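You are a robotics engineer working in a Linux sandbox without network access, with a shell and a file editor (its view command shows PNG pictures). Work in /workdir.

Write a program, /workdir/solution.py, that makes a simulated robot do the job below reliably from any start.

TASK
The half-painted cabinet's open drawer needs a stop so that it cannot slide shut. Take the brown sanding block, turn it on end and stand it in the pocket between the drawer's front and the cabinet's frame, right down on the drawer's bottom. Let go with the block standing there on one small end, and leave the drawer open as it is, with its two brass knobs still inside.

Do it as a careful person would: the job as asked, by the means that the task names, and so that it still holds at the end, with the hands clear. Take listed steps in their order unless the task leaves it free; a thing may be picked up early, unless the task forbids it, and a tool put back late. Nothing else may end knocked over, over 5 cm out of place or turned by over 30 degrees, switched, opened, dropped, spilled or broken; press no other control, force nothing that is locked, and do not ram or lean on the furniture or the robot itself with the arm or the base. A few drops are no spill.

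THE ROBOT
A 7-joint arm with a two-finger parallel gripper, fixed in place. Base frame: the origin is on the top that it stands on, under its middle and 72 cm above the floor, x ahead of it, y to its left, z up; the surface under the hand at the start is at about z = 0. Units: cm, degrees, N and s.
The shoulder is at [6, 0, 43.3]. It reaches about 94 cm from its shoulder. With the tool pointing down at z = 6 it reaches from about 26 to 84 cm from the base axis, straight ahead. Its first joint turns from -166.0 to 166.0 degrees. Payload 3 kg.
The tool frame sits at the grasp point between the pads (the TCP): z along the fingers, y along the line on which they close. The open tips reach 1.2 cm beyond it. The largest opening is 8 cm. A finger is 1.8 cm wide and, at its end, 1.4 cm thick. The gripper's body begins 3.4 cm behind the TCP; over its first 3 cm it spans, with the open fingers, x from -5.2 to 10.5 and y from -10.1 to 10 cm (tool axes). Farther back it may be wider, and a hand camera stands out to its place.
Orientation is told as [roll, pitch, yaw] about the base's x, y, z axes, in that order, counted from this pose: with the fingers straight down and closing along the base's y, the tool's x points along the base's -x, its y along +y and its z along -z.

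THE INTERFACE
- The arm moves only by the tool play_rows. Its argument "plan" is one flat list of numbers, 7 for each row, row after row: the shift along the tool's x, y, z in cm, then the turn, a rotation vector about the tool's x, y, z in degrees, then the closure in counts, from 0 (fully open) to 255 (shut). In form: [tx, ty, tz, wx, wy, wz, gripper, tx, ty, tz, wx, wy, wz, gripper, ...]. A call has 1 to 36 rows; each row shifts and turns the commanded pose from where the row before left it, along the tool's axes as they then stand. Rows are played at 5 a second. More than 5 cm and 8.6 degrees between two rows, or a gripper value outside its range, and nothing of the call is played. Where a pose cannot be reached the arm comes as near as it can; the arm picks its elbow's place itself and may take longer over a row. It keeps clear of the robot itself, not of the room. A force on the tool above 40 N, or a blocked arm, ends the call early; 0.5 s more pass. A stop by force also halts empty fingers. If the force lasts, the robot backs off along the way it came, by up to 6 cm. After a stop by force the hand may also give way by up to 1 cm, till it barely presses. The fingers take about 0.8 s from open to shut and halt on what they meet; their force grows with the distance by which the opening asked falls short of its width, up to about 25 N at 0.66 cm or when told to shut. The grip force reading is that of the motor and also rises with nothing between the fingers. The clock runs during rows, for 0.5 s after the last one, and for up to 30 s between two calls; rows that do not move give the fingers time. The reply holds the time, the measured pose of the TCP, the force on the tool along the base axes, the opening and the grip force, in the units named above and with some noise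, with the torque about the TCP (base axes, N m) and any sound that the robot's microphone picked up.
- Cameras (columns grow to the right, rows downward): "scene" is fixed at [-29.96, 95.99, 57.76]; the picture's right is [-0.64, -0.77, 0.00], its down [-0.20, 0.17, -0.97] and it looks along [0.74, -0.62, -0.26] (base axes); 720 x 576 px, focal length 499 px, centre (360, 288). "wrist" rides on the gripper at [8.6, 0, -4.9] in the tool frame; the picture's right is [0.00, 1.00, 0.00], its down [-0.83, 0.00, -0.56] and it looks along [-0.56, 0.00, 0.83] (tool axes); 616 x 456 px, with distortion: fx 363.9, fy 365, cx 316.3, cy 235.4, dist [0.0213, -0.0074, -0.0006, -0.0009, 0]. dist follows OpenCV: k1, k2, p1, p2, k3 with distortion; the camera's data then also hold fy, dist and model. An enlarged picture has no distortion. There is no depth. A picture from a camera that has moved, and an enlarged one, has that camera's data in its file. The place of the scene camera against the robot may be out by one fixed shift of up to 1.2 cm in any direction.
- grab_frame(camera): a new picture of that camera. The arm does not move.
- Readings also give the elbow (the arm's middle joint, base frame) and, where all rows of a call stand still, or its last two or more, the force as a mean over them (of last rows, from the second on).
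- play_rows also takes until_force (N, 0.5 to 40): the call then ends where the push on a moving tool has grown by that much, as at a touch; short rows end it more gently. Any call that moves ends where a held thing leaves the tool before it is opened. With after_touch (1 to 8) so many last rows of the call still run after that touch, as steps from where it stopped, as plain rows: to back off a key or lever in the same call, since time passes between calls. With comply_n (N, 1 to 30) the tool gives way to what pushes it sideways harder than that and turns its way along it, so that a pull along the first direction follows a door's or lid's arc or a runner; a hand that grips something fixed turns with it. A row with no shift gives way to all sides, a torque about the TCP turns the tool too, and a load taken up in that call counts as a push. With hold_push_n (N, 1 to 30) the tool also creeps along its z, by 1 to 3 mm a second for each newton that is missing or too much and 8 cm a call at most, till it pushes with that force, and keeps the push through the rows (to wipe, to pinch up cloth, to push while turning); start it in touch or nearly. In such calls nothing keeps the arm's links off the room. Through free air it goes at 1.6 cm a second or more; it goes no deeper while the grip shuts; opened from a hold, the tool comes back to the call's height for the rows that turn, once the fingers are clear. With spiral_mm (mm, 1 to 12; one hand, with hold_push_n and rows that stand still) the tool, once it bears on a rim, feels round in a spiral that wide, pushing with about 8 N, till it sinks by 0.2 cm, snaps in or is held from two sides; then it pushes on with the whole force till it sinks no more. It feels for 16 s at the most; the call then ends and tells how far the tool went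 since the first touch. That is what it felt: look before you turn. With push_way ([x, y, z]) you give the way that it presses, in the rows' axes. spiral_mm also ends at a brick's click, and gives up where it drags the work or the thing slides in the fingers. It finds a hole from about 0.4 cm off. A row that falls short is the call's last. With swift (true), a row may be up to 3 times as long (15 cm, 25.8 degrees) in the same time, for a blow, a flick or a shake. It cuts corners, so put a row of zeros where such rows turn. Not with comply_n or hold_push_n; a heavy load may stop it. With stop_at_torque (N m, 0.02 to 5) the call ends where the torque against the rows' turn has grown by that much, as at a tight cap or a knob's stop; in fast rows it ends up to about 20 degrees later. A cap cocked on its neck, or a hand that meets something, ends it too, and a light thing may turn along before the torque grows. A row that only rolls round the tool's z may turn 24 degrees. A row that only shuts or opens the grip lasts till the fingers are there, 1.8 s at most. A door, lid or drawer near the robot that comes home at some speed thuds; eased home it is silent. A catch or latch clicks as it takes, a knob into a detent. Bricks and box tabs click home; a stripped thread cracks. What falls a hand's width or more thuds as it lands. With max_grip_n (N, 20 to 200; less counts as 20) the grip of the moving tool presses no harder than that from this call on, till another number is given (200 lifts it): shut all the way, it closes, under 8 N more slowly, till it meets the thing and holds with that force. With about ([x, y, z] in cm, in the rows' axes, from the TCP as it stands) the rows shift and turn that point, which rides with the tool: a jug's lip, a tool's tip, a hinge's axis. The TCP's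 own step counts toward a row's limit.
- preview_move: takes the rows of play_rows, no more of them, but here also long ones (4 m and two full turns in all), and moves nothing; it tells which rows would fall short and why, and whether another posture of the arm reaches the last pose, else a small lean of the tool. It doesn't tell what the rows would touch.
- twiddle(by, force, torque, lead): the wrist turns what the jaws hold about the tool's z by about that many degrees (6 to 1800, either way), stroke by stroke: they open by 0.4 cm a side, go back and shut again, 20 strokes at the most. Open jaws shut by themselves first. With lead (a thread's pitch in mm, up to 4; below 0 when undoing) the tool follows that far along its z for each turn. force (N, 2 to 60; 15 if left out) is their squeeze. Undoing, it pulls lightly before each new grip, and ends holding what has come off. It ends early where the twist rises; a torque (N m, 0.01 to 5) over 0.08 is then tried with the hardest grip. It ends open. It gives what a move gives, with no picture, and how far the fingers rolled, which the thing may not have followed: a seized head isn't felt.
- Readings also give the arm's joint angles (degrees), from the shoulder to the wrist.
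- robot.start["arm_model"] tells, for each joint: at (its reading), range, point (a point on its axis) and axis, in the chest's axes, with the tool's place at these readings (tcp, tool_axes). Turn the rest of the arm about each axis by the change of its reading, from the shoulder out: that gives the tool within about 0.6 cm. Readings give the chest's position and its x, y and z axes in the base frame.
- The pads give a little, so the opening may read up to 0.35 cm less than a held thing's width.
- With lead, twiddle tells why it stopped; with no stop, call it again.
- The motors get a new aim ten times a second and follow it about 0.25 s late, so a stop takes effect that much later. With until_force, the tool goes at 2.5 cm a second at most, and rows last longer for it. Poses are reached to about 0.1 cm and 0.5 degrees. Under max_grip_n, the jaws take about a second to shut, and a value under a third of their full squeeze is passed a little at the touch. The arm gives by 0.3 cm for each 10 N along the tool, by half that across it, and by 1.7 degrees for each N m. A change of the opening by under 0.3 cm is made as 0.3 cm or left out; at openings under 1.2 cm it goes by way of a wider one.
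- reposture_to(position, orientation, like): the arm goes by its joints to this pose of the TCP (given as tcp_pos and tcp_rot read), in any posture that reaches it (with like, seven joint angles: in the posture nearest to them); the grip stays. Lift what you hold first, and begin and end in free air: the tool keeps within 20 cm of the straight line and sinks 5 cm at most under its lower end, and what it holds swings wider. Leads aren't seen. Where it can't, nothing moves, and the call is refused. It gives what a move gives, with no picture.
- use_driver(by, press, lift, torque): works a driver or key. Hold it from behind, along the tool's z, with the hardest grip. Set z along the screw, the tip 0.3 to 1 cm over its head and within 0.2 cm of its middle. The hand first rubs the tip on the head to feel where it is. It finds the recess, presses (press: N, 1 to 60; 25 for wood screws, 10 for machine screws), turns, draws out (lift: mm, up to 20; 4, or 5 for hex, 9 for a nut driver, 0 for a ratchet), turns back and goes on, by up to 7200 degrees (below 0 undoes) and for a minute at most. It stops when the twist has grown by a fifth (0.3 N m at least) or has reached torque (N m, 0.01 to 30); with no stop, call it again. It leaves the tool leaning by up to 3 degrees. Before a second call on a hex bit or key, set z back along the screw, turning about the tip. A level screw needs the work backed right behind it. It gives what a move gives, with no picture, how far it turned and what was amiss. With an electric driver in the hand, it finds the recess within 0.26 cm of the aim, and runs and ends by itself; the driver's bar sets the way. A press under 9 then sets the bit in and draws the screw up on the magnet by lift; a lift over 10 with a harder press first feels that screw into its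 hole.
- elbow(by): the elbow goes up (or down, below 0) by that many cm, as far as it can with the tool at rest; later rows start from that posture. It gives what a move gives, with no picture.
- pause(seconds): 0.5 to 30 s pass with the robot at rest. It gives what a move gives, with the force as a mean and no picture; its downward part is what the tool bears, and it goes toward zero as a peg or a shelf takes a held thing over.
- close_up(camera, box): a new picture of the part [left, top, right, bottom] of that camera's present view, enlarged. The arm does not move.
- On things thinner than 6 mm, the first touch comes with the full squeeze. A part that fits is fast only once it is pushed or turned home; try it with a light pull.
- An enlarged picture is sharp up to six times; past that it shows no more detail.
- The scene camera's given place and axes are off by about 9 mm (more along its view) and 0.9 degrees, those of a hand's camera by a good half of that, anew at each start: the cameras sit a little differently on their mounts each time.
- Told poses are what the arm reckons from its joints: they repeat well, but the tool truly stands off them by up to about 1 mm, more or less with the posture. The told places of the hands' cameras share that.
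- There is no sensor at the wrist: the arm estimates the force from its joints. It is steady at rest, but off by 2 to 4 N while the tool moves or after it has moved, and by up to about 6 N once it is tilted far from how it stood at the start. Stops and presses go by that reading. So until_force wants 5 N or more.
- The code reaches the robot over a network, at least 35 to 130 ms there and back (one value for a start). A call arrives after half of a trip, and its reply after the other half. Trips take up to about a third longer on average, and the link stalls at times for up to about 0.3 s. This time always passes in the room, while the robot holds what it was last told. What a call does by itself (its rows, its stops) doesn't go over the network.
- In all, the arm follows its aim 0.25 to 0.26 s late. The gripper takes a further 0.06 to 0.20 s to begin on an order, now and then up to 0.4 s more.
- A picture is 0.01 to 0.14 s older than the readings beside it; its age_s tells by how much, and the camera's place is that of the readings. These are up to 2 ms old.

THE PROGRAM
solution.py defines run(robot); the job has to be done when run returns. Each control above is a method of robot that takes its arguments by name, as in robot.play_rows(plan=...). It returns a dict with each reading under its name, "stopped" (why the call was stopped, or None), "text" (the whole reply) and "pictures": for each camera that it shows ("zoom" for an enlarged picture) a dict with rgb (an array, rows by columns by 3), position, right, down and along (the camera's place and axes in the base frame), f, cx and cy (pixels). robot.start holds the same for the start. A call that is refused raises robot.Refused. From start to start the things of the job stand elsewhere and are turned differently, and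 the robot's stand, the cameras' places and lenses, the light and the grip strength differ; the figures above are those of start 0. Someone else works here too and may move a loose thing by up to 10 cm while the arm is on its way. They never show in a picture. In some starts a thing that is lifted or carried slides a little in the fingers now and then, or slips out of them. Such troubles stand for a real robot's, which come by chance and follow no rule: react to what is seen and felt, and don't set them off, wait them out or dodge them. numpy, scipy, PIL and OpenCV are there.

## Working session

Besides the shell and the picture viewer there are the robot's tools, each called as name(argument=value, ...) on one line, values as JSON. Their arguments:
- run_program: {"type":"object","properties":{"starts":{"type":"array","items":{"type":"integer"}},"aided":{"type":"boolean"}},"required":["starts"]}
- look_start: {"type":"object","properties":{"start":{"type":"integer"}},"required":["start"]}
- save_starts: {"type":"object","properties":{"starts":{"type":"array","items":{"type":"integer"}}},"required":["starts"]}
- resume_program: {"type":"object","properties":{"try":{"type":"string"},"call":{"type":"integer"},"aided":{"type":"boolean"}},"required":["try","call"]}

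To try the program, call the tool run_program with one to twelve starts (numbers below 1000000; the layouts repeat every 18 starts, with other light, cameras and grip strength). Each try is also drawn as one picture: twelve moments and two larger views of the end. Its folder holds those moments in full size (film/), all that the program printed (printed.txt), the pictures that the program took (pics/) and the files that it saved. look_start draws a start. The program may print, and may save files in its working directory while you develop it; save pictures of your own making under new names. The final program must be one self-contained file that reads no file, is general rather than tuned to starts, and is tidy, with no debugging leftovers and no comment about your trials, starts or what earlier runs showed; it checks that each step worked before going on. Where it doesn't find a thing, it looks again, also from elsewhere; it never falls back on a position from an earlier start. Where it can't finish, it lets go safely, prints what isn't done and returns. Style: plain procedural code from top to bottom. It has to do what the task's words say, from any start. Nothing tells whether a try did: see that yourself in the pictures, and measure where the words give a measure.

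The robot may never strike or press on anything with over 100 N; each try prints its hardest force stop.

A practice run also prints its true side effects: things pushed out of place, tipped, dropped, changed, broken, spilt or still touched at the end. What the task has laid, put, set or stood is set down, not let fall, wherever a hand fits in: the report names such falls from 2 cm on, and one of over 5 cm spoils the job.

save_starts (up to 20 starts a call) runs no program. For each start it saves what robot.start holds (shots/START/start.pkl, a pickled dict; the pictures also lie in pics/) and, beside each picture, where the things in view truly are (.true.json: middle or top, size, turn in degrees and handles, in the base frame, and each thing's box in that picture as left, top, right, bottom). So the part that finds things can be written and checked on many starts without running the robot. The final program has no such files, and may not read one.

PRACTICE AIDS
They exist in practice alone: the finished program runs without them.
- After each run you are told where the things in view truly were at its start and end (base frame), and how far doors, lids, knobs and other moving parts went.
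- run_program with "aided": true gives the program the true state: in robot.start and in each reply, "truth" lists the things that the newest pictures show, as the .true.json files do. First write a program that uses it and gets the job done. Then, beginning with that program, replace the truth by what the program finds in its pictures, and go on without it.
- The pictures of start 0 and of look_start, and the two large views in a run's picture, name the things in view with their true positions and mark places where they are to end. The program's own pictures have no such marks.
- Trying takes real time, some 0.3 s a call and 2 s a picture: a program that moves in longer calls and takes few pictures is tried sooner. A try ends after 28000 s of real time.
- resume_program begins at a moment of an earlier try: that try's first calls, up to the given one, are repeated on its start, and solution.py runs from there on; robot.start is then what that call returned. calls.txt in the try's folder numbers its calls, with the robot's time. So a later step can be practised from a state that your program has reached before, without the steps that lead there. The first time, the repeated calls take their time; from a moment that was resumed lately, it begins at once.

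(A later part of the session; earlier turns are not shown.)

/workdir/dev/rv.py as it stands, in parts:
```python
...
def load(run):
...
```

run_program(starts=[1025,1026,1027,1028,1029,1030,20417,73158,140263,388904,615771,902346])

```text
start 1025: the program ran to its end; ended at 145 s after 90 calls; force stops 0; side effects: none; picture: runs/030_start1025/film.png
truly, at the start (base frame, cm): sanding block middle [37.0, 57.1, 1.5], turned -152.0 degrees; drawer top [46.5, 25.2, 42.4], turned -90.0 degrees; wet paint brush middle [54.6, 12.7, 53.7], turned 91.0 degrees; cabinet drawer middle [45.7, 25.2, 45.1], slid to 13.0 (shut 0.0, open 13.0); spare brass knob middle [45.0, 15.0, 43.7], turned -90.0 degrees; brass drop pull middle [36.0, 25.1, 44.4], turned to 0.0 degrees (shut 0.0, open 150.0); spare brass knob middle [45.0, 36.0, 43.7], turned -90.0 degrees; mirrored cabinet middle [61.5, 25.2, 34.1], turned -90.0 degrees
truly, at the end (base frame, cm): sanding block middle [46.8, 25.4, 47.9], turned -180.0 degrees; drawer top [46.5, 25.2, 42.4], turned -90.0 degrees; wet paint brush middle [54.6, 12.7, 53.7], turned 91.0 degrees; cabinet drawer middle [45.7, 25.2, 45.1], slid to 13.0 (shut 0.0, open 13.0); brass drop pull middle [36.0, 25.1, 44.4], turned to -0.0 degrees (shut 0.0, open 150.0); spare brass knob middle [45.0, 15.0, 43.7], turned -90.0 degrees; spare brass knob middle [45.0, 36.0, 43.7], turned -90.0 degrees
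truly, parts that move: cabinet drawer slides from 0 (shut) to 130 (open) mm: 130 at the start, 130 to 130 on the way, 130 at the end; brass drop pull turns from 0 (shut) to 150 (open) degrees: 0 at the start, 0 to 0 on the way, -0 at the end; mirror door turns from 0 (shut) to 120 (open) degrees: 0 at the start, 0 to 0 on the way, 0 at the end; desk fan vanes turns from 0 (shut) to 180 (open) degrees: 0 at the start, 0 to 0 on the way, 0 at the end; desk fan speed dial turns from 0 (shut) to 120 (open) degrees: 0 at the start, 0 to 0 on the way, 0 at the end; water mister trigger turns from 0 (shut) to 20 (open) degrees: -0 at the start, -0 to -0 on the way, -0 at the end
Done: the block stands in the pocket, and the drawer is open with both knobs in it.

start 1026: the program ran to its end; ended at 211 s after 137 calls; force stops 0; side effects: none; picture: runs/030_start1026/film.png
truly, at the start (base frame, cm): sanding block middle [37.3, 63.5, 1.5], turned -136.0 degrees; brass drop pull middle [36.0, 35.1, 44.4], turned to 0.0 degrees (shut 0.0, open 150.0)
truly, at the end (base frame, cm): sanding block middle [46.6, 35.3, 47.9], turned -180.0 degrees; wet paint brush middle [54.6, 22.7, 53.7], turned 91.0 degrees; spare brass knob middle [45.0, 25.0, 43.7], turned -90.0 degrees; cabinet drawer middle [45.7, 35.2, 45.1], slid to 13.0 (shut 0.0, open 13.0); brass drop pull middle [36.0, 35.1, 44.4], turned to -0.0 degrees (shut 0.0, open 150.0); spare brass knob middle [45.0, 46.0, 43.7], turned -90.0 degrees; mirrored cabinet middle [61.5, 35.2, 34.1], turned -90.0 degrees
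truly, parts that move: brass drop pull turns from 0 (shut) to 150 (open) degrees: 0 at the start, 0 to 0 on the way, -0 at the end; cabinet drawer slides from 0 (shut) to 130 (open) mm: 130 at the start, 130 to 130 on the way, 130 at the end; mirror door turns from 0 (shut) to 120 (open) degrees: 0 at the start, 0 to 0 on the way, 0 at the end; desk fan speed dial turns from 0 (shut) to 120 (open) degrees: 0 at the start, 0 to 0 on the way, 0 at the end; desk fan vanes turns from 0 (shut) to 180 (open) degrees: 0 at the start, 0 to 0 on the way, 0 at the end
Setback: the block is not where it was.
Done: the block stands in the pocket, and the drawer is open with both knobs in it.

start 1027: the program ran to its end; ended at 208 s after 133 calls; force stops 0; side effects: none; picture: runs/030_start1027/film.png
truly, at the start (base frame, cm): sanding block middle [52.8, -40.7, 1.5], turned 150.0 degrees; drawer top [25.2, -46.5, 42.4], turned 180.0 degrees; wet paint brush middle [12.7, -54.6, 53.7], turned 1.0 degrees; spare brass knob middle [15.0, -45.0, 43.7], turned 180.0 degrees; cabinet drawer middle [25.2, -45.7, 45.1], slid to 13.0 (shut 0.0, open 13.0); brass drop pull middle [25.1, -36.0, 44.4], turned to 0.0 degrees (shut 0.0, open 150.0); spare brass knob middle [36.0, -45.0, 43.7], turned 180.0 degrees
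truly, at the end (base frame, cm): sanding block middle [25.4, -46.9, 47.9], turned 90.0 degrees; drawer top [25.2, -46.5, 42.4], turned -180.0 degrees; wet paint brush middle [12.7, -54.6, 53.7], turned 1.0 degrees; cabinet drawer middle [25.2, -45.7, 45.1], slid to 13.0 (shut 0.0, open 13.0); brass drop pull middle [25.1, -36.0, 44.4], turned to -0.0 degrees (shut 0.0, open 150.0); spare brass knob middle [15.0, -45.0, 43.7], turned -180.0 degrees; spare brass knob middle [36.0, -45.0, 43.7], turned -180.0 degrees
truly, parts that move: cabinet drawer slides from 0 (shut) to 130 (open) mm: 130 at the start, 130 to 130 on the way, 130 at the end; brass drop pull turns from 0 (shut) to 150 (open) degrees: 0 at the start, 0 to 0 on the way, -0 at the end; mirror door turns from 0 (shut) to 120 (open) degrees: 0 at the start, 0 to 0 on the way, 0 at the end; desk fan speed dial turns from 0 (shut) to 120 (open) degrees: 0 at the start, 0 to 0 on the way, 0 at the end
Setback: the block has slipped out of the fingers.
Done: the block stands in the pocket, and the drawer is open with both knobs in it.

start 1028: the program ran to its end; ended at 282 s after 174 calls; force stops 0; side effects: none; picture: runs/030_start1028/film.png
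truly, at the start (base frame, cm): sanding block middle [74.6, 14.6, 1.5], turned 110.0 degrees; brass drop pull middle [46.7, -4.1, 44.4], turned to 0.0 degrees (shut 0.0, open 150.0); spare brass knob middle [60.8, -2.8, 43.7], turned -135.0 degrees; cabinet drawer middle [53.7, -10.9, 45.1], slid to 13.0 (shut 0.0, open 13.0); wet paint brush middle [51.1, -26.1, 53.7], turned 46.0 degrees
truly, at the end (base frame, cm): sanding block middle [54.3, -11.7, 47.9], turned 135.0 degrees; drawer top [54.3, -11.5, 42.4], turned -135.0 degrees; wet paint brush middle [51.1, -26.1, 53.7], turned 46.0 degrees; cabinet drawer middle [53.7, -10.9, 45.1], slid to 13.0 (shut 0.0, open 13.0); brass drop pull middle [46.7, -4.1, 44.4], turned to 0.0 degrees (shut 0.0, open 150.0); spare brass knob middle [46.0, -17.7, 43.7], turned -135.0 degrees; spare brass knob middle [60.8, -2.8, 43.7], turned -135.0 degrees
truly, parts that move: brass drop pull turns from 0 (shut) to 150 (open) degrees: 0 at the start, 0 to 0 on the way, 0 at the end; cabinet drawer slides from 0 (shut) to 130 (open) mm: 130 at the start, 130 to 130 on the way, 130 at the end; mirror door turns from 0 (shut) to 120 (open) degrees: 0 at the start, 0 to 0 on the way, 0 at the end; desk fan speed dial turns from 0 (shut) to 120 (open) degrees: 0 at the start, 0 to 0 on the way, 0 at the end; desk fan vanes turns from 0 (shut) to 180 (open) degrees: 0 at the start, 0 to 0 on the way, 0 at the end
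Setback: the block has slipped out of the fingers.
Setback: the block has slipped out of the fingers.
Setback: the block has slipped out of the fingers.
Setback: the block has slipped out of the fingers.
Done: the block stands in the pocket, and the drawer is open with both knobs in it.

start 1029: the program ran to its end; ended at 189 s after 118 calls; force stops 0; side effects: none; picture: runs/030_start1029/film.png
truly, at the start (base frame, cm): sanding block middle [39.4, 59.7, 1.5], turned -48.0 degrees; brass drop pull middle [36.0, 30.1, 44.4], turned to 0.0 degrees (shut 0.0, open 150.0); cabinet drawer middle [45.7, 30.2, 45.1], slid to 13.0 (shut 0.0, open 13.0); wet paint brush middle [54.6, 17.7, 53.7], turned 91.0 degrees
truly, at the end (base frame, cm): sanding block middle [46.5, 30.1, 47.9], turned -180.0 degrees; wet paint brush middle [54.6, 17.7, 53.7], turned 91.0 degrees; cabinet drawer middle [45.7, 30.2, 45.1], slid to 13.0 (shut 0.0, open 13.0); brass drop pull middle [36.0, 30.1, 44.4], turned to -0.0 degrees (shut 0.0, open 150.0); spare brass knob middle [45.0, 20.0, 43.7], turned -90.0 degrees; spare brass knob middle [45.0, 41.0, 43.7], turned -90.0 degrees
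truly, parts that move: brass drop pull turns from 0 (shut) to 150 (open) degrees: 0 at the start, 0 to 0 on the way, -0 at the end; cabinet drawer slides from 0 (shut) to 130 (open) mm: 130 at the start, 130 to 130 on the way, 130 at the end; mirror door turns from 0 (shut) to 120 (open) degrees: 0 at the start, 0 to 0 on the way, 0 at the end
Setback: the block is not where it was.
Done: the block stands in the pocket, and the drawer is open with both knobs in it.

start 1030: the program ran to its end; ended at 135 s after 90 calls; force stops 0; side effects: none; picture: runs/030_start1030/film.png
truly, at the start (base frame, cm): sanding block middle [36.0, 49.1, 1.5], turned -156.0 degrees; brass drop pull middle [36.0, 25.1, 44.4], turned to 0.0 degrees (shut 0.0, open 150.0)
truly, at the end (base frame, cm): sanding block middle [46.7, 25.2, 47.9], turned 0.0 degrees; drawer top [46.5, 25.2, 42.4], turned -90.0 degrees; wet paint brush middle [54.6, 12.7, 53.7], turned 91.0 degrees; cabinet drawer middle [45.7, 25.2, 45.1], slid to 13.0 (shut 0.0, open 13.0); brass drop pull middle [36.0, 25.1, 44.4], turned to 0.0 degrees (shut 0.0, open 150.0); spare brass knob middle [45.0, 15.0, 43.7], turned -90.0 degrees; spare brass knob middle [45.0, 36.0, 43.7], turned -90.0 degrees
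truly, parts that move: brass drop pull turns from 0 (shut) to 150 (open) degrees: 0 at the start, 0 to 0 on the way, 0 at the end; cabinet drawer slides from 0 (shut) to 130 (open) mm: 130 at the start, 130 to 130 on the way, 130 at the end; mirror door turns from 0 (shut) to 120 (open) degrees: 0 at the start, 0 to 0 on the way, 0 at the end; desk fan speed dial turns from 0 (shut) to 120 (open) degrees: 0 at the start, 0 to 0 on the way, 0 at the end; desk fan vanes turns from 0 (shut) to 180 (open) degrees: 0 at the start, 0 to 0 on the way, 0 at the end
Done: the block stands in the pocket, and the drawer is open with both knobs in it.

start 20417: the program ran to its end; ended at 146 s after 93 calls; force stops 0; side effects: none; picture: runs/030_start20417/film.png
truly, at the start (base frame, cm): sanding block middle [53.7, 4.7, 1.5], turned 121.0 degrees; brass drop pull middle [67.8, -16.9, 44.4], turned to 0.0 degrees (shut 0.0, open 150.0)
truly, at the end (base frame, cm): sanding block middle [73.9, -8.1, 47.9], turned -135.0 degrees; spare brass knob middle [66.5, -2.8, 43.7], turned -45.0 degrees; wet paint brush middle [89.7, -12.5, 53.7], turned 136.0 degrees; cabinet drawer middle [74.5, -9.9, 45.1], slid to 13.0 (shut 0.0, open 13.0); brass drop pull middle [67.8, -16.9, 44.4], turned to -0.0 degrees (shut 0.0, open 150.0); spare brass knob middle [81.3, -17.6, 43.7], turned -45.0 degrees
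truly, parts that move: brass drop pull turns from 0 (shut) to 150 (open) degrees: 0 at the start, 0 to 0 on the way, -0 at the end; cabinet drawer slides from 0 (shut) to 130 (open) mm: 130 at the start, 130 to 130 on the way, 130 at the end; mirror door turns from 0 (shut) to 120 (open) degrees: 0 at the start, 0 to 0 on the way, 0 at the end; water mister trigger turns from 0 (shut) to 20 (open) degrees: -0 at the start, -0 to -0 on the way, -0 at the end
Done: the block stands in the pocket, and the drawer is open with both knobs in it.

start 73158: the program ran to its end; ended at 177 s after 111 calls; force stops 0; side effects: none; picture: runs/030_start73158/film.png
truly, at the start (base frame, cm): sanding block middle [66.6, 9.8, 1.5], turned -175.0 degrees; brass drop pull middle [43.2, -7.7, 44.4], turned to 0.0 degrees (shut 0.0, open 150.0); cabinet drawer middle [50.1, -14.4, 45.1], slid to 13.0 (shut 0.0, open 13.0); wet paint brush middle [47.6, -29.6, 53.7], turned 46.0 degrees
truly, at the end (base frame, cm): sanding block middle [50.8, -15.2, 47.9], turned -45.0 degrees; drawer top [50.7, -15.0, 42.4], turned -135.0 degrees; wet paint brush middle [47.6, -29.6, 53.7], turned 46.0 degrees; cabinet drawer middle [50.1, -14.4, 45.1], slid to 13.0 (shut 0.0, open 13.0); brass drop pull middle [43.2, -7.7, 44.4], turned to -0.0 degrees (shut 0.0, open 150.0); spare brass knob middle [42.4, -21.2, 43.7], turned -135.0 degrees; spare brass knob middle [57.3, -6.4, 43.7], turned -135.0 degrees
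truly, parts that move: brass drop pull turns from 0 (shut) to 150 (open) degrees: 0 at the start, 0 to 0 on the way, -0 at the end; cabinet drawer slides from 0 (shut) to 130 (open) mm: 130 at the start, 130 to 130 on the way, 130 at the end; mirror door turns from 0 (shut) to 120 (open) degrees: 0 at the start, 0 to 0 on the way, 0 at the end; desk fan speed dial turns from 0 (shut) to 120 (open) degrees: 0 at the start, 0 to 0 on the way, 0 at the end
Setback: the block is not where it was.
Done: the block stands in the pocket, and the drawer is open with both knobs in it.

start 140263: the program ran to its end; ended at 176 s after 115 calls; force stops 0; side effects: none; picture: runs/030_start140263/film.png
truly, at the start (base frame, cm): sanding block middle [74.7, 14.2, 1.5], turned 9.0 degrees; drawer top [54.3, -11.5, 42.4], turned -135.0 degrees; spare brass knob middle [60.8, -2.8, 43.7], turned -135.0 degrees; brass drop pull middle [46.7, -4.1, 44.4], turned to 0.0 degrees (shut 0.0, open 150.0); cabinet drawer middle [53.7, -10.9, 45.1], slid to 13.0 (shut 0.0, open 13.0); wet paint brush middle [51.1, -26.1, 53.7], turned 46.0 degrees
truly, at the end (base frame, cm): sanding block middle [54.4, -11.6, 47.9], turned 135.0 degrees; drawer top [54.3, -11.5, 42.4], turned -135.0 degrees; wet paint brush middle [51.1, -26.1, 53.7], turned 46.0 degrees; cabinet drawer middle [53.7, -10.9, 45.1], slid to 13.0 (shut 0.0, open 13.0); brass drop pull middle [46.7, -4.1, 44.4], turned to 0.0 degrees (shut 0.0, open 150.0); spare brass knob middle [46.0, -17.7, 43.7], turned -135.0 degrees; spare brass knob middle [60.8, -2.8, 43.7], turned -135.0 degrees
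truly, parts that move: brass drop pull turns from 0 (shut) to 150 (open) degrees: 0 at the start, 0 to 0 on the way, 0 at the end; cabinet drawer slides from 0 (shut) to 130 (open) mm: 130 at the start, 130 to 130 on the way, 130 at the end; mirror door turns from 0 (shut) to 120 (open) degrees: 0 at the start, 0 to 0 on the way, 0 at the end; desk fan speed dial turns from 0 (shut) to 120 (open) degrees: 0 at the start, 0 to 0 on the way, 0 at the end; desk fan vanes turns from 0 (shut) to 180 (open) degrees: 0 at the start, 0 to 0 on the way, 0 at the end
Done: the block stands in the pocket, and the drawer is open with both knobs in it.

start 388904: the program ran to its end; ended at 495 s after 326 calls; force stops 0; side effects: none; picture: runs/030_start388904/film.png
truly, at the start (base frame, cm): sanding block middle [42.4, 59.8, 1.5], turned 44.0 degrees; drawer top [46.5, 30.2, 42.4], turned -90.0 degrees; wet paint brush middle [54.6, 17.7, 53.7], turned 91.0 degrees; spare brass knob middle [45.0, 20.0, 43.7], turned -90.0 degrees; cabinet drawer middle [45.7, 30.2, 45.1], slid to 13.0 (shut 0.0, open 13.0); brass drop pull middle [36.0, 30.1, 44.4], turned to 0.0 degrees (shut 0.0, open 150.0); spare brass knob middle [45.0, 41.0, 43.7], turned -90.0 degrees; mirrored cabinet middle [61.5, 30.2, 34.1], turned -90.0 degrees
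truly, at the end (base frame, cm): sanding block middle [46.9, 30.2, 47.9], turned -180.0 degrees; drawer top [46.7, 30.2, 42.4], turned -90.0 degrees; wet paint brush middle [54.6, 17.7, 53.6], turned 91.0 degrees; cabinet drawer middle [45.8, 30.2, 45.1], slid to 12.82 (shut 0.0, open 13.0); brass drop pull middle [36.1, 30.1, 44.4], turned to 0.6 degrees (shut 0.0, open 150.0); spare brass knob middle [45.2, 20.0, 43.7], turned -90.0 degrees; spare brass knob middle [45.2, 41.0, 43.7], turned -90.0 degrees
truly, parts that move: cabinet drawer slides from 0 (shut) to 130 (open) mm: 130 at the start, 128.2 to 130 on the way, 128.2 at the end; brass drop pull turns from 0 (shut) to 150 (open) degrees: 0 at the start, 0 to 0.6 on the way, 0.6 at the end; mirror door turns from 0 (shut) to 120 (open) degrees: 0 at the start, 0 to 0 on the way, 0 at the end; desk fan vanes turns from 0 (shut) to 180 (open) degrees: 0 at the start, 0 to 0 on the way, 0 at the end; desk fan speed dial turns from 0 (shut) to 120 (open) degrees: 0 at the start, 0 to 0 on the way, 0 at the end
Setback: the block is not where it was.
Setback: the block does not sit in the fingers as it should.
Setback: the block does not sit in the fingers as it should.
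Setback: the block does not come to stand.
Setback: the block does not come to stand.
Setback: the block does not come to stand.
Done: the block stands in the pocket, and the drawer is open with both knobs in it.

start 615771: the program ran to its end; ended at 139 s after 93 calls; force stops 0; side effects: none; picture: runs/030_start615771/film.png
truly, at the start (base frame, cm): sanding block middle [40.8, -34.5, 1.5], turned -39.0 degrees; brass drop pull middle [36.0, -59.9, 44.4], turned to 0.0 degrees (shut 0.0, open 150.0)
truly, at the end (base frame, cm): sanding block middle [46.5, -57.7, 47.9], turned 0.0 degrees; drawer top [46.5, -59.8, 42.4], turned -90.0 degrees; spare brass knob middle [45.0, -49.0, 43.7], turned -90.0 degrees; cabinet drawer middle [45.7, -59.8, 45.1], slid to 13.0 (shut 0.0, open 13.0); brass drop pull middle [36.0, -59.9, 44.4], turned to -0.0 degrees (shut 0.0, open 150.0); wet paint brush middle [54.6, -72.3, 53.7], turned 91.0 degrees; spare brass knob middle [45.0, -70.0, 43.7], turned -90.0 degrees
truly, parts that move: brass drop pull turns from 0 (shut) to 150 (open) degrees: 0 at the start, 0 to 0 on the way, -0 at the end; cabinet drawer slides from 0 (shut) to 130 (open) mm: 130 at the start, 130 to 130 on the way, 130 at the end; desk fan vanes turns from 0 (shut) to 180 (open) degrees: 0 at the start, 0 to 0 on the way, 0 at the end; mirror door turns from 0 (shut) to 120 (open) degrees: 0 at the start, 0 to 0 on the way, 0 at the end; desk fan speed dial turns from 0 (shut) to 120 (open) degrees: 0 at the start, 0 to 0 on the way, 0 at the end
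Done: the block stands in the pocket, and the drawer is open with both knobs in it.

start 902346: the program ran to its end; ended at 179 s after 116 calls; force stops 0; side effects: none; picture: runs/030_start902346/film.png
truly, at the start (base frame, cm): sanding block middle [66.6, 9.8, 1.5], turned -175.0 degrees; brass drop pull middle [43.2, -7.7, 44.4], turned to 0.0 degrees (shut 0.0, open 150.0); cabinet drawer middle [50.1, -14.4, 45.1], slid to 13.0 (shut 0.0, open 13.0); wet paint brush middle [47.6, -29.6, 53.7], turned 46.0 degrees
truly, at the end (base frame, cm): sanding block middle [50.8, -15.3, 47.9], turned -45.0 degrees; drawer top [50.7, -15.0, 42.4], turned -135.0 degrees; wet paint brush middle [47.6, -29.6, 53.7], turned 46.0 degrees; cabinet drawer middle [50.1, -14.4, 45.1], slid to 13.0 (shut 0.0, open 13.0); brass drop pull middle [43.2, -7.7, 44.4], turned to -0.0 degrees (shut 0.0, open 150.0); spare brass knob middle [42.4, -21.2, 43.7], turned -135.0 degrees; spare brass knob middle [57.3, -6.4, 43.7], turned -135.0 degrees
truly, parts that move: brass drop pull turns from 0 (shut) to 150 (open) degrees: 0 at the start, 0 to 0 on the way, -0 at the end; cabinet drawer slides from 0 (shut) to 130 (open) mm: 130 at the start, 130 to 130 on the way, 130 at the end; mirror door turns from 0 (shut) to 120 (open) degrees: 0 at the start, 0 to 0 on the way, 0 at the end
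Setback: the block is not where it was.
Done: the block stands in the pocket, and the drawer is open with both knobs in it.
```

View /workdir/runs/030_start388904/film.png

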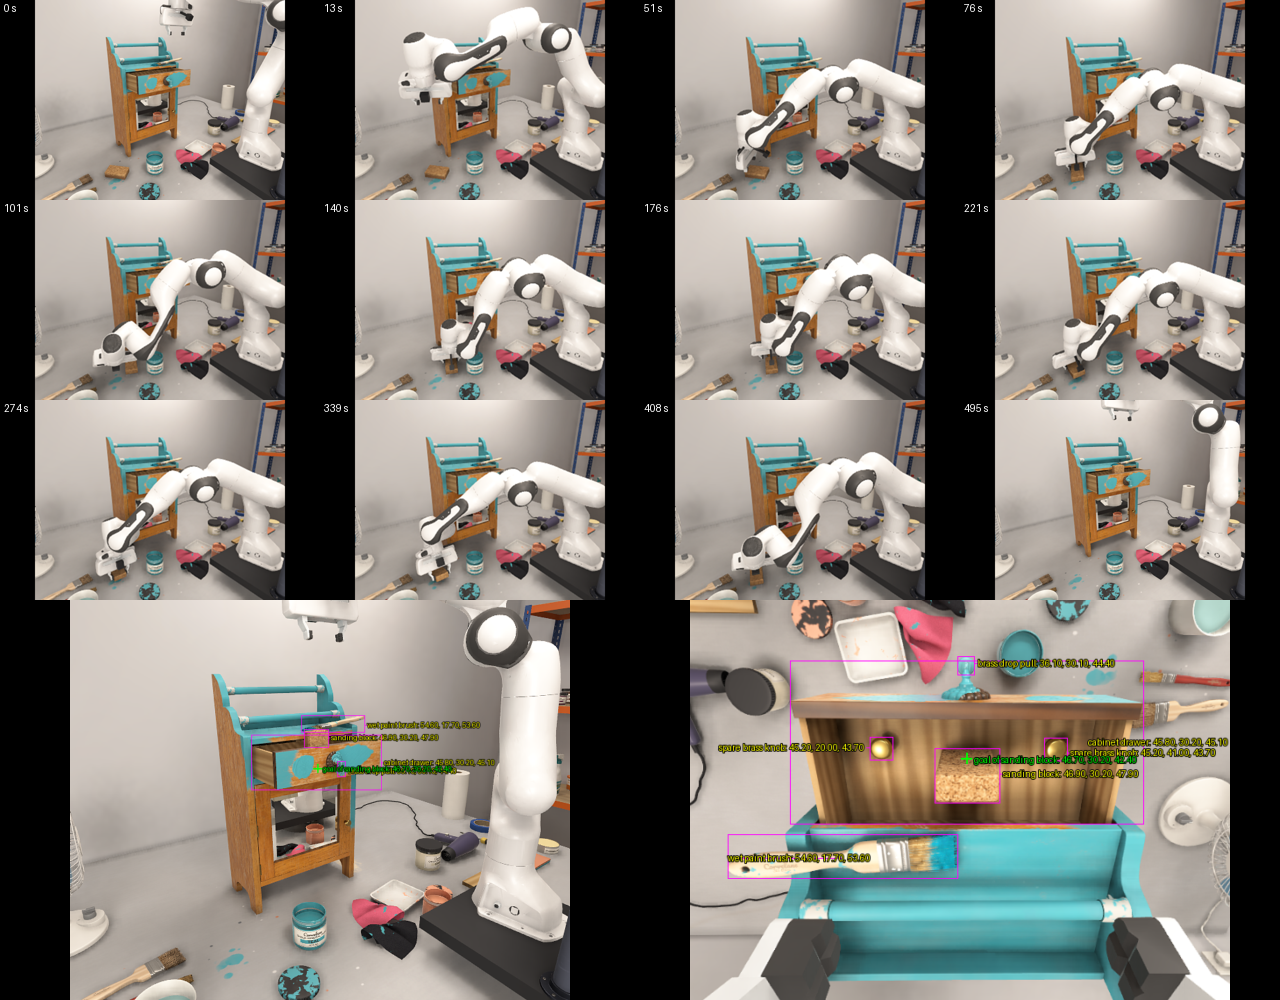

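```bash
cd /workdir/runs/030_start388904; ls pics/*.png | xargs -n1 basename | tr '\n' ' '; echo; awk '{printf "%s:%s:%s ", $1,$2,substr($4,1,4)}' calls.txt; cat pics/006_wrist.json; ls /workdir/dev
```

```text
000_scene.png 000_wrist.png 001_scene.png 006_wrist.png 007_scene.png 008_zoom.png 013_wrist.png 019_wrist.png 023_wrist.png 026_wrist.png 031_wrist.png 035_wrist.png 040_wrist.png 043_wrist.png 048_wrist.png 052_wrist.png 056_wrist.png 061_wrist.png 066_wrist.png 070_wrist.png 075_wrist.png 079_wrist.png 082_wrist.png 085_wrist.png 090_wrist.png 094_wrist.png 098_wrist.png 109_wrist.png 114_wrist.png 117_wrist.png 122_wrist.png 132_wrist.png 137_wrist.png 140_wrist.png 145_wrist.png 148_wrist.png 152_wrist.png 155_wrist.png 158_wrist.png 162_wrist.png 165_wrist.png 168_wrist.png 171_wrist.png 175_wrist.png 178_wrist.png 181_wrist.png 184_wrist.png 190_wrist.png 195_wrist.png 198_wrist.png 202_wrist.png 205_wrist.png 208_wrist.png 211_wrist.png 214_wrist.png 218_wrist.png 221_wrist.png 224_wrist.png 228_wrist.png 236_wrist.png 240_wrist.png 243_wrist.png 246_wrist.png 250_wrist.png 253_wrist.png 256_wrist.png 259_wrist.png 262_wrist.png 265_wrist.png 268_wrist.png 272_wrist.png 281_wrist.png 282_scene.png 283_zoom.png 287_wrist.png 290_wrist.png 293_wrist.png 296_wrist.png 300_wrist.png 303_wrist.png 307_wrist.png 310_wrist.png 314_wrist.png 318_wrist.png 321_wrist.png 325_wrist.png 330_wrist.png 334_wrist.png 338_wrist.png 341_wrist.png 347_wrist.png 350_wrist.png 354_wrist.png 357_wrist.png 361_wrist.png 366_wrist.png 
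1:0.4:grab 2:4.1:repo 3:5.5:repo 4:6.6:paus 5:6.7:grab 6:7.5:grab 7:8.3:clos 8:11.8:repo 9:13.4:repo 10:14.6:paus 11:14.7:grab 12:18.2:repo 13:21.2:repo 14:22.5:repo 15:23.6:paus 16:23.7:grab 17:25.4:repo 18:26.5:paus 19:26.6:grab 20:28.0:repo 21:29.1:paus 22:29.2:grab 23:45.2:repo 24:47.1:repo 25:48.2:paus 26:48.4:grab 27:51.2:play 28:52.3:paus 29:52.5:grab 30:55.3:play 31:56.9:play 32:58.1:paus 33:58.2:grab 34:60.3:play 35:61.4:paus 36:61.5:grab 37:64.2:repo 38:65.8:repo 39:66.9:paus 40:67.0:grab 41:70.2:play 42:71.4:paus 43:71.5:grab 44:76.0:play 45:77.0:paus 46:77.2:grab 47:78.9:play 48:80.7:play 49:81.8:paus 50:81.9:grab 51:89.9:repo 52:92.3:repo 53:93.4:paus 54:93.5:grab 55:95.9:play 56:97.0:paus 57:97.1:grab 58:99.0:paus 59:101.0:play 60:102.2:paus 61:102.3:grab 62:106.1:repo 63:107.2:paus 64:107.3:grab 65:108.6:repo 66:109.7:paus 67:109.8:grab 68:111.3:repo 69:112.4:paus 70:112.5:grab 71:126.2:repo 72:129.5:repo 73:130.6:paus 74:130.7:grab 75:133.2:play 76:134.3:paus 77:134.4:grab 78:137.4:play 79:139.0:play 80:140.2:paus 81:140.3:grab 82:142.9:paus 83:144.5:play 84:146.4:play 85:148.4:play 86:150.4:play 87:152.4:play 88:154.2:play 89:155.3:paus 90:155.4:grab 91:158.3:repo 92:159.5:repo 93:160.6:paus 94:160.7:grab 95:163.1:play 96:164.2:paus 97:164.3:grab 98:167.1:play 99:168.7:play 100:169.9:paus 101:170.0:grab 102:172.3:paus 103:173.9:play 104:175.9:play 105:178.0:play 106:180.0:play 107:182.0:play 108:184.0:play 109:185.1:paus 110:185.2:grab 111:187.7:repo 112:188.9:repo 113:190.1:paus 114:190.2:grab 115:192.5:play 116:193.6:paus 117:193.7:grab 118:196.4:play 119:198.0:play 120:199.1:paus 121:199.2:grab 122:201.7:play 123:202.8:paus 124:202.9:grab 125:206.0:repo 126:207.1:paus 127:207.2:grab 128:209.0:play 129:210.1:paus 130:210.2:grab 131:213.6:play 132:214.7:paus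 133:214.8:grab 134:221.2:play 135:222.3:paus 136:222.4:grab 137:224.2:play 138:225.3:paus 139:225.4:grab 140:227.0:play 141:228.2:paus 142:228.3:grab 143:229.9:play 144:231.1:paus 145:231.2:grab 146:232.9:play 147:234.0:paus 148:234.1:grab 149:235.8:play 150:236.9:paus 151:237.1:grab 152:238.8:play 153:239.9:paus 154:240.0:grab 155:241.9:play 156:243.0:paus 157:243.1:grab 158:245.4:paus 159:247.4:play 160:249.4:play 161:250.5:paus 162:250.7:grab 163:255.7:repo 164:259.2:repo 165:260.4:paus 166:260.5:grab 167:264.4:play 168:265.5:paus 169:265.6:grab 170:272.5:play 171:273.6:paus 172:273.7:grab 173:275.6:play 174:276.7:paus 175:276.8:grab 176:278.5:play 177:279.6:paus 178:279.7:grab 179:281.2:play 180:282.3:paus 181:282.4:grab 182:285.3:play 183:286.4:paus 184:286.6:grab 185:288.9:play 186:290.0:paus 187:290.1:grab 188:297.3:play 189:298.4:paus 190:298.5:grab 191:300.5:play 192:301.6:paus 193:301.7:grab 194:303.3:play 195:304.4:paus 196:304.6:grab 197:307.0:paus 198:309.0:play 199:311.0:play 200:313.1:play 201:315.1:play 202:317.1:play 203:318.2:paus 204:318.3:grab 205:321.4:repo 206:322.5:paus 207:322.6:grab 208:326.7:play 209:327.8:paus 210:328.0:grab 211:335.2:play 212:336.3:paus 213:336.4:grab 214:338.1:play 215:339.2:paus 216:339.3:grab 217:340.9:play 218:342.0:paus 219:342.1:grab 220:343.8:play 221:344.9:paus 222:345.0:grab 223:346.6:play 224:347.7:paus 225:347.8:grab 226:349.5:play 227:350.6:paus 228:350.7:grab 229:352.4:play 230:353.5:paus 231:353.6:grab 232:355.3:play 233:356.4:paus 234:356.6:grab 235:358.1:play 236:359.4:paus 237:359.5:grab 238:361.8:paus 239:363.9:repo 240:371.1:play 241:373.5:play 242:374.9:play 243:376.5:play 244:377.6:paus 245:377.7:grab 246:378.1:grab 247:378.9:clos 248:381.4:repo 249:383.0:repo 250:384.1:paus 251:384.2:grab 252:386.9:repo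 253:388.0:paus 254:388.1:grab 255:389.9:repo 256:391.0:paus 257:391.1:grab 258:392.2:repo 259:393.4:paus 260:393.5:grab 261:407.9:repo 262:409.0:paus 263:409.1:grab 264:411.4:play 265:412.5:paus 266:412.6:grab 267:415.7:play 268:417.6:play 269:418.7:paus 270:418.8:grab 271:420.9:play 272:422.0:paus 273:422.1:grab 274:425.6:repo 275:428.1:repo 276:429.3:paus 277:429.4:grab 278:432.8:play 279:433.9:paus 280:434.0:grab 281:438.7:play 282:439.8:paus 283:439.9:grab 284:441.7:play 285:443.5:play 286:444.6:paus 287:444.7:grab 288:447.1:repo 289:448.5:repo 290:449.6:repo 291:450.7:paus 292:450.8:grab 293:453.3:play 294:454.4:paus 295:454.5:grab 296:457.3:play 297:458.9:play 298:460.1:paus 299:460.2:grab 300:462.2:play 301:463.3:paus 302:463.4:grab 303:465.3:repo 304:467.1:repo 305:468.8:repo 306:469.8:repo 307:470.9:paus 308:471.0:grab 309:474.2:play 310:475.4:paus 311:475.5:grab 312:478.1:play 313:479.2:paus 314:479.3:grab 315:483.0:play 316:484.1:paus 317:484.2:grab 318:485.9:play 319:487.7:play 320:488.8:paus 321:488.9:grab 322:490.4:play 323:492.4:repo 324:493.9:repo 325:495.0:paus 326:495.1:grab {"position": [36.77, 29.73, 82.72], "right": [0.0063, 1.0, 0.003], "down": [0.9142, -0.007, 0.4053], "along": [0.4053, 0.0002, -0.9142], "f": 363.9, "cx": 316.3, "cy": 235.4, "fy": 365.0, "dist": [0.0213, -0.0074, -0.0006, -0.0009, 0], "model": "radial", "age_s": 0.13}S.py
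S_bak1.py
S_bak2.py
V
W
bad.pkl
c1.py
cab.pkl
cal.py
common.py
dbg1.py
dbg2.py
dbg3.py
dbg4.py
dbg5.py
dur.py
e1.py
e10.py
e11.py
e2.py
e3.py
e4.py
e5.py
e6.py
e7.py
e8.py
e9.py
ed.py
final.py
hm.png
hm.py
hook_cam.py
hook_sand.py
k1.py
kin.py
kin2.py
kin3.py
kin4.py
kn.py
mk.py
o.png
ol.py
ol2.py
prev012.py
prev014.py
prev018.py
prof.py
remap.py
rv.py
sand.py
sc.py
seq.py
shape.py
shape2.py
shape3.py
sights.pkl
sp.py
stray.py
summ.py
syn.py
t.png
t1.py
t2.py
t3.py
t4.py
tl.py
wb.py
wb2.py
who.py
wire.py
```

```bash
cd /workdir/runs/030_start388904; cat > /tmp/mont.py <<'E'
import sys, cv2, numpy as np, json
d=sys.argv[1]; names=sys.argv[3:]
ims=[]
for n in names:
    im=cv2.imread(f"{d}/pics/{n}_wrist.png"); im=cv2.resize(im,(410,304),interpolation=cv2.INTER_AREA)
    cv2.putText(im,n,(5,22),0,0.7,(0,0,255),2); ims.append(im)
    j=json.load(open(f"{d}/pics/{n}_wrist.json")); print(n,j['position'],j['along'],j['right'])
while len(ims)%4: ims.append(0*ims[0])
cv2.imwrite(sys.argv[2],np.vstack([np.hstack(ims[i:i+4]) for i in range(0,len(ims),4)]))
E
python /tmp/mont.py . /tmp/m1.png 056 061 066 070 075 079 085 090 094 098 109 114 117 122 132 137
```

```text
056 [37.65, 61.35, 6.88] [0.5269, -0.1941, -0.8274] [0.3381, 0.9411, -0.0056]
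061 [37.64, 61.28, 14.36] [0.5269, -0.1943, -0.8274] [0.3383, 0.941, -0.0056]
066 [43.0, 59.44, 18.73] [0.0956, -0.0381, -0.9947] [-0.3439, -0.939, 0.0029]
070 [43.19, 59.29, 15.76] [0.0993, -0.0327, -0.9945] [-0.3608, -0.9327, -0.0053]
075 [43.23, 59.28, 18.73] [0.0992, -0.0328, -0.9945] [-0.3608, -0.9326, -0.0052]
079 [33.47, 71.46, 53.21] [0.0211, -0.38, -0.9247] [0.4695, -0.8128, 0.3447]
085 [40.5, 71.44, 53.25] [0.0213, -0.3798, -0.9248] [0.4699, -0.8127, 0.3446]
090 [37.63, 53.57, 11.49] [0.7282, -0.3049, -0.6138] [0.3841, 0.9233, -0.0029]
094 [37.63, 53.51, 8.5] [0.7307, -0.3015, -0.6125] [0.3843, 0.9232, 0.004]
098 [37.7, 53.6, 3.91] [0.731, -0.3018, -0.612] [0.3844, 0.9232, 0.0039]
109 [37.48, 53.6, 18.85] [0.7303, -0.3028, -0.6124] [0.3834, 0.9236, 0.0005]
114 [37.69, 53.54, 11.5] [0.7266, -0.3088, -0.6138] [0.3927, 0.9196, 0.0022]
117 [37.66, 53.53, 8.49] [0.7265, -0.3088, -0.6138] [0.3927, 0.9197, 0.0021]
122 [37.64, 53.49, 3.87] [0.7306, -0.308, -0.6095] [0.3873, 0.922, -0.0015]
132 [37.53, 53.62, 18.94] [0.7304, -0.3084, -0.6095] [0.3881, 0.9216, -0.0012]
137 [37.62, 53.56, 11.48] [0.7228, -0.3193, -0.6129] [0.4019, 0.9157, -0.0032]
```

View /tmp/m1.png

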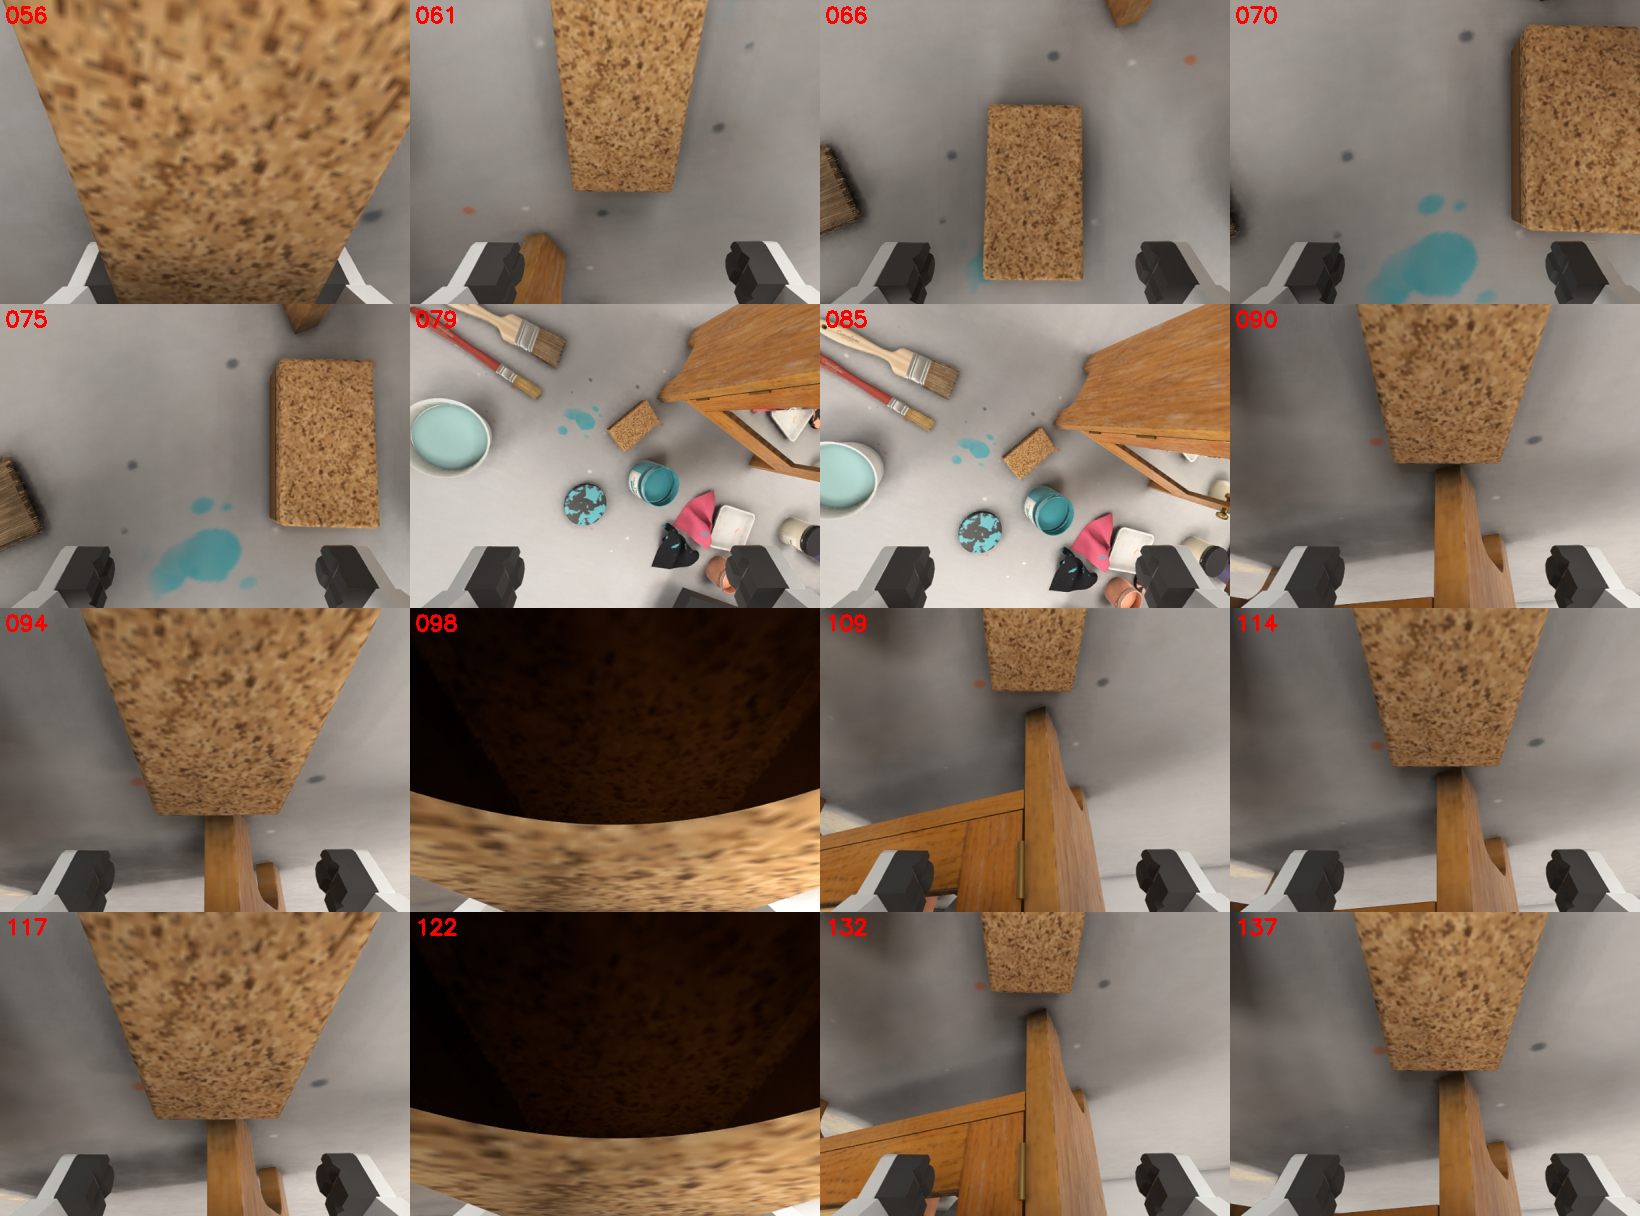

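```bash
cd /workdir/runs/030_start388904; python /tmp/mont.py . /tmp/m1.png 145 148 152 155 158 162 165 184 195 198 202 205 218 240 246 281
```

```text
145 [37.59, 53.43, 4.0] [0.7274, -0.3114, -0.6115] [0.3948, 0.9188, 0.0019]
148 [37.56, 53.45, 11.49] [0.7275, -0.3114, -0.6114] [0.3948, 0.9187, 0.0018]
152 [37.12, 60.01, 11.47] [0.7914, 0.0054, -0.6113] [-0.0051, 1.0, 0.0021]
155 [38.06, 60.03, 11.89] [0.7472, 0.0054, -0.6646] [-0.0063, 1.0, 0.0009]
158 [37.96, 60.01, 7.89] [0.7472, 0.0052, -0.6646] [-0.0064, 1.0, 0.0005]
162 [38.1, 59.99, 5.59] [0.7423, 0.0042, -0.6701] [-0.0071, 1.0, -0.0016]
165 [38.01, 60.04, 5.58] [0.7425, 0.004, -0.6699] [-0.007, 1.0, -0.0017]
184 [38.07, 60.02, 5.51] [0.7438, 0.0045, -0.6684] [-0.0072, 1.0, -0.0012]
195 [48.55, 60.06, 14.15] [-0.7445, -0.0085, -0.6675] [0.0097, -1.0, 0.002]
198 [48.56, 60.06, 8.16] [-0.7445, -0.0085, -0.6676] [0.0097, -1.0, 0.0019]
202 [48.41, 60.0, 5.45] [-0.7447, -0.0017, -0.6675] [0.0011, -1.0, 0.0013]
205 [48.55, 60.01, 5.41] [-0.7445, -0.0015, -0.6677] [0.001, -1.0, 0.0011]
218 [46.39, 60.09, 7.11] [-0.8893, -0.0111, -0.4571] [0.01, -0.9999, 0.005]
240 [46.36, 60.07, 12.99] [-0.8918, -0.0045, -0.4525] [0.0044, -1.0, 0.0012]
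246 [46.37, 60.01, 4.23] [-0.8919, -0.0047, -0.4521] [0.0045, -1.0, 0.0014]
281 [46.26, 59.0, 11.1] [-0.8401, 0.2977, -0.4535] [-0.3336, -0.9427, -0.001]
```

View /tmp/m1.png

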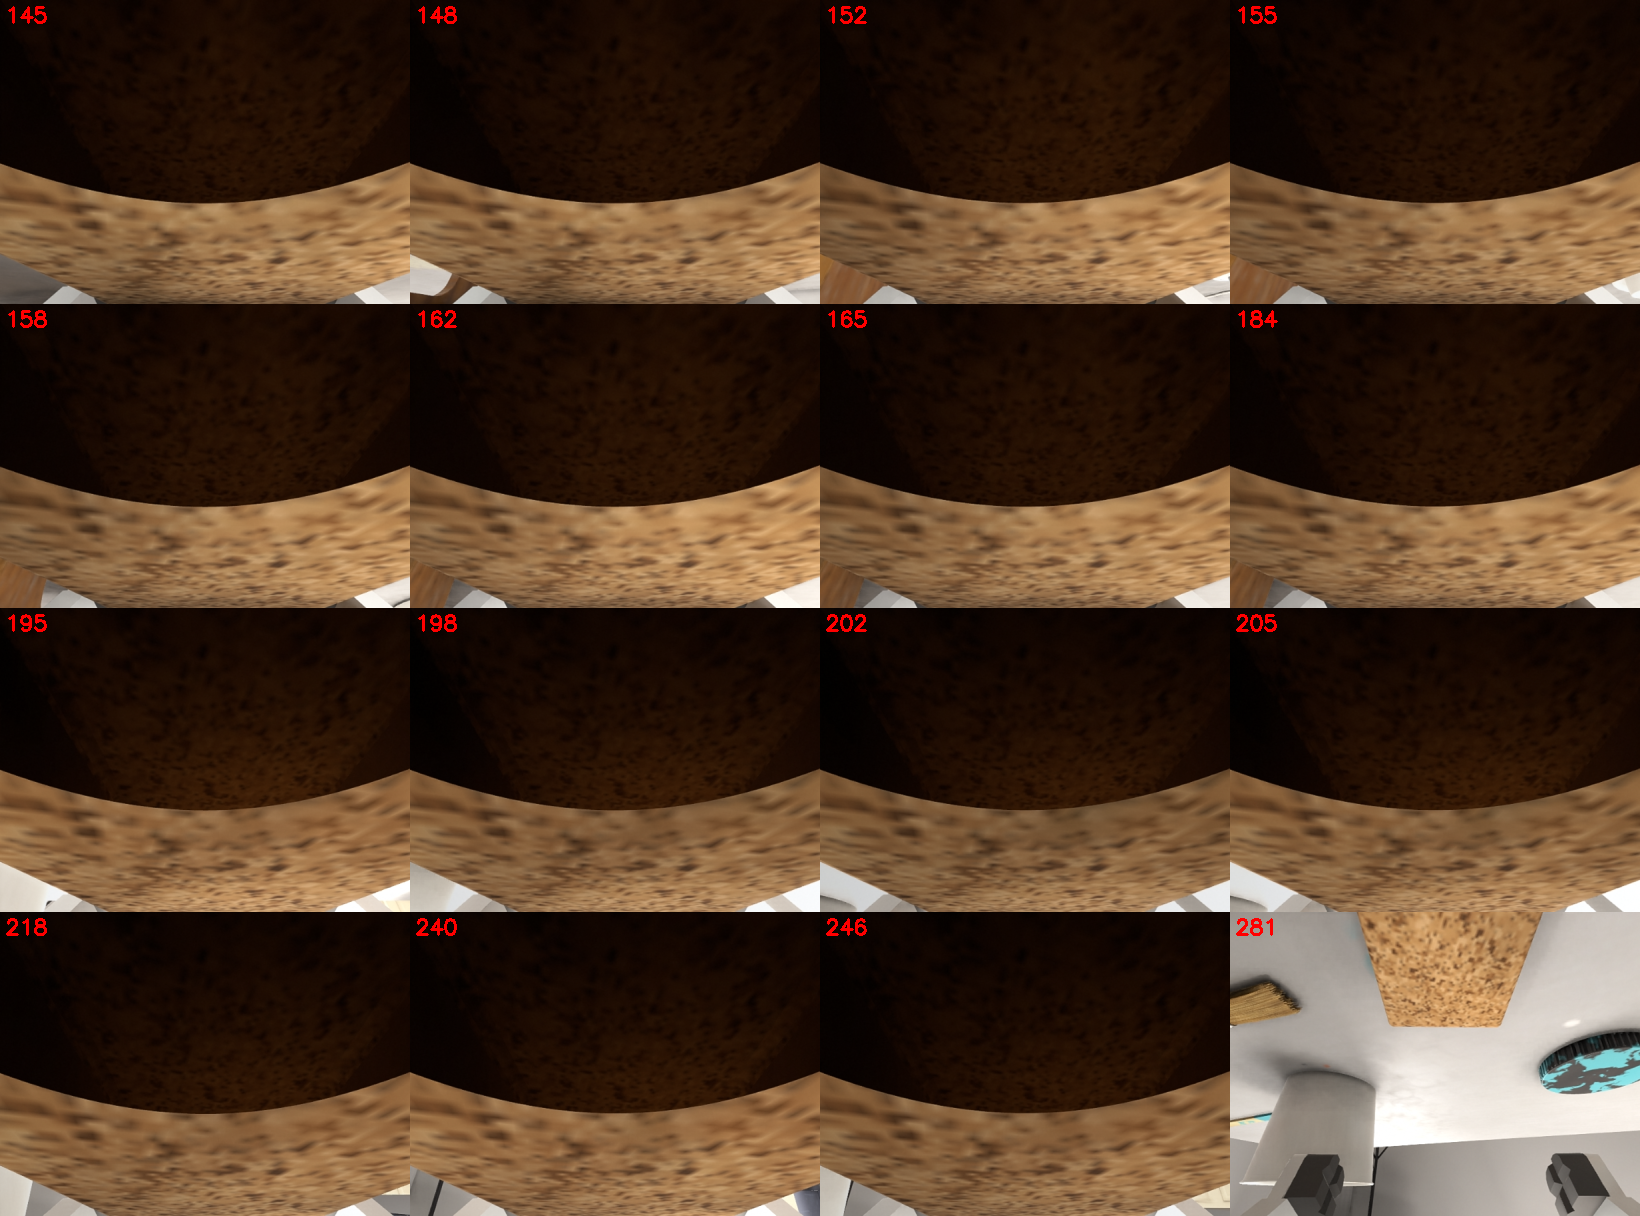

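```bash
cd /workdir; cp solution.py dev/release1.py; cat > solution.py <<'E'
def run(robot):
    r = robot.pause(seconds=0.5)
    print(r["joint angles"], r["tcp_pos"], r["ft_force"], r["elbow"])
    robot.grab_frame(camera="scene")
E
```

```text
(no output)
```

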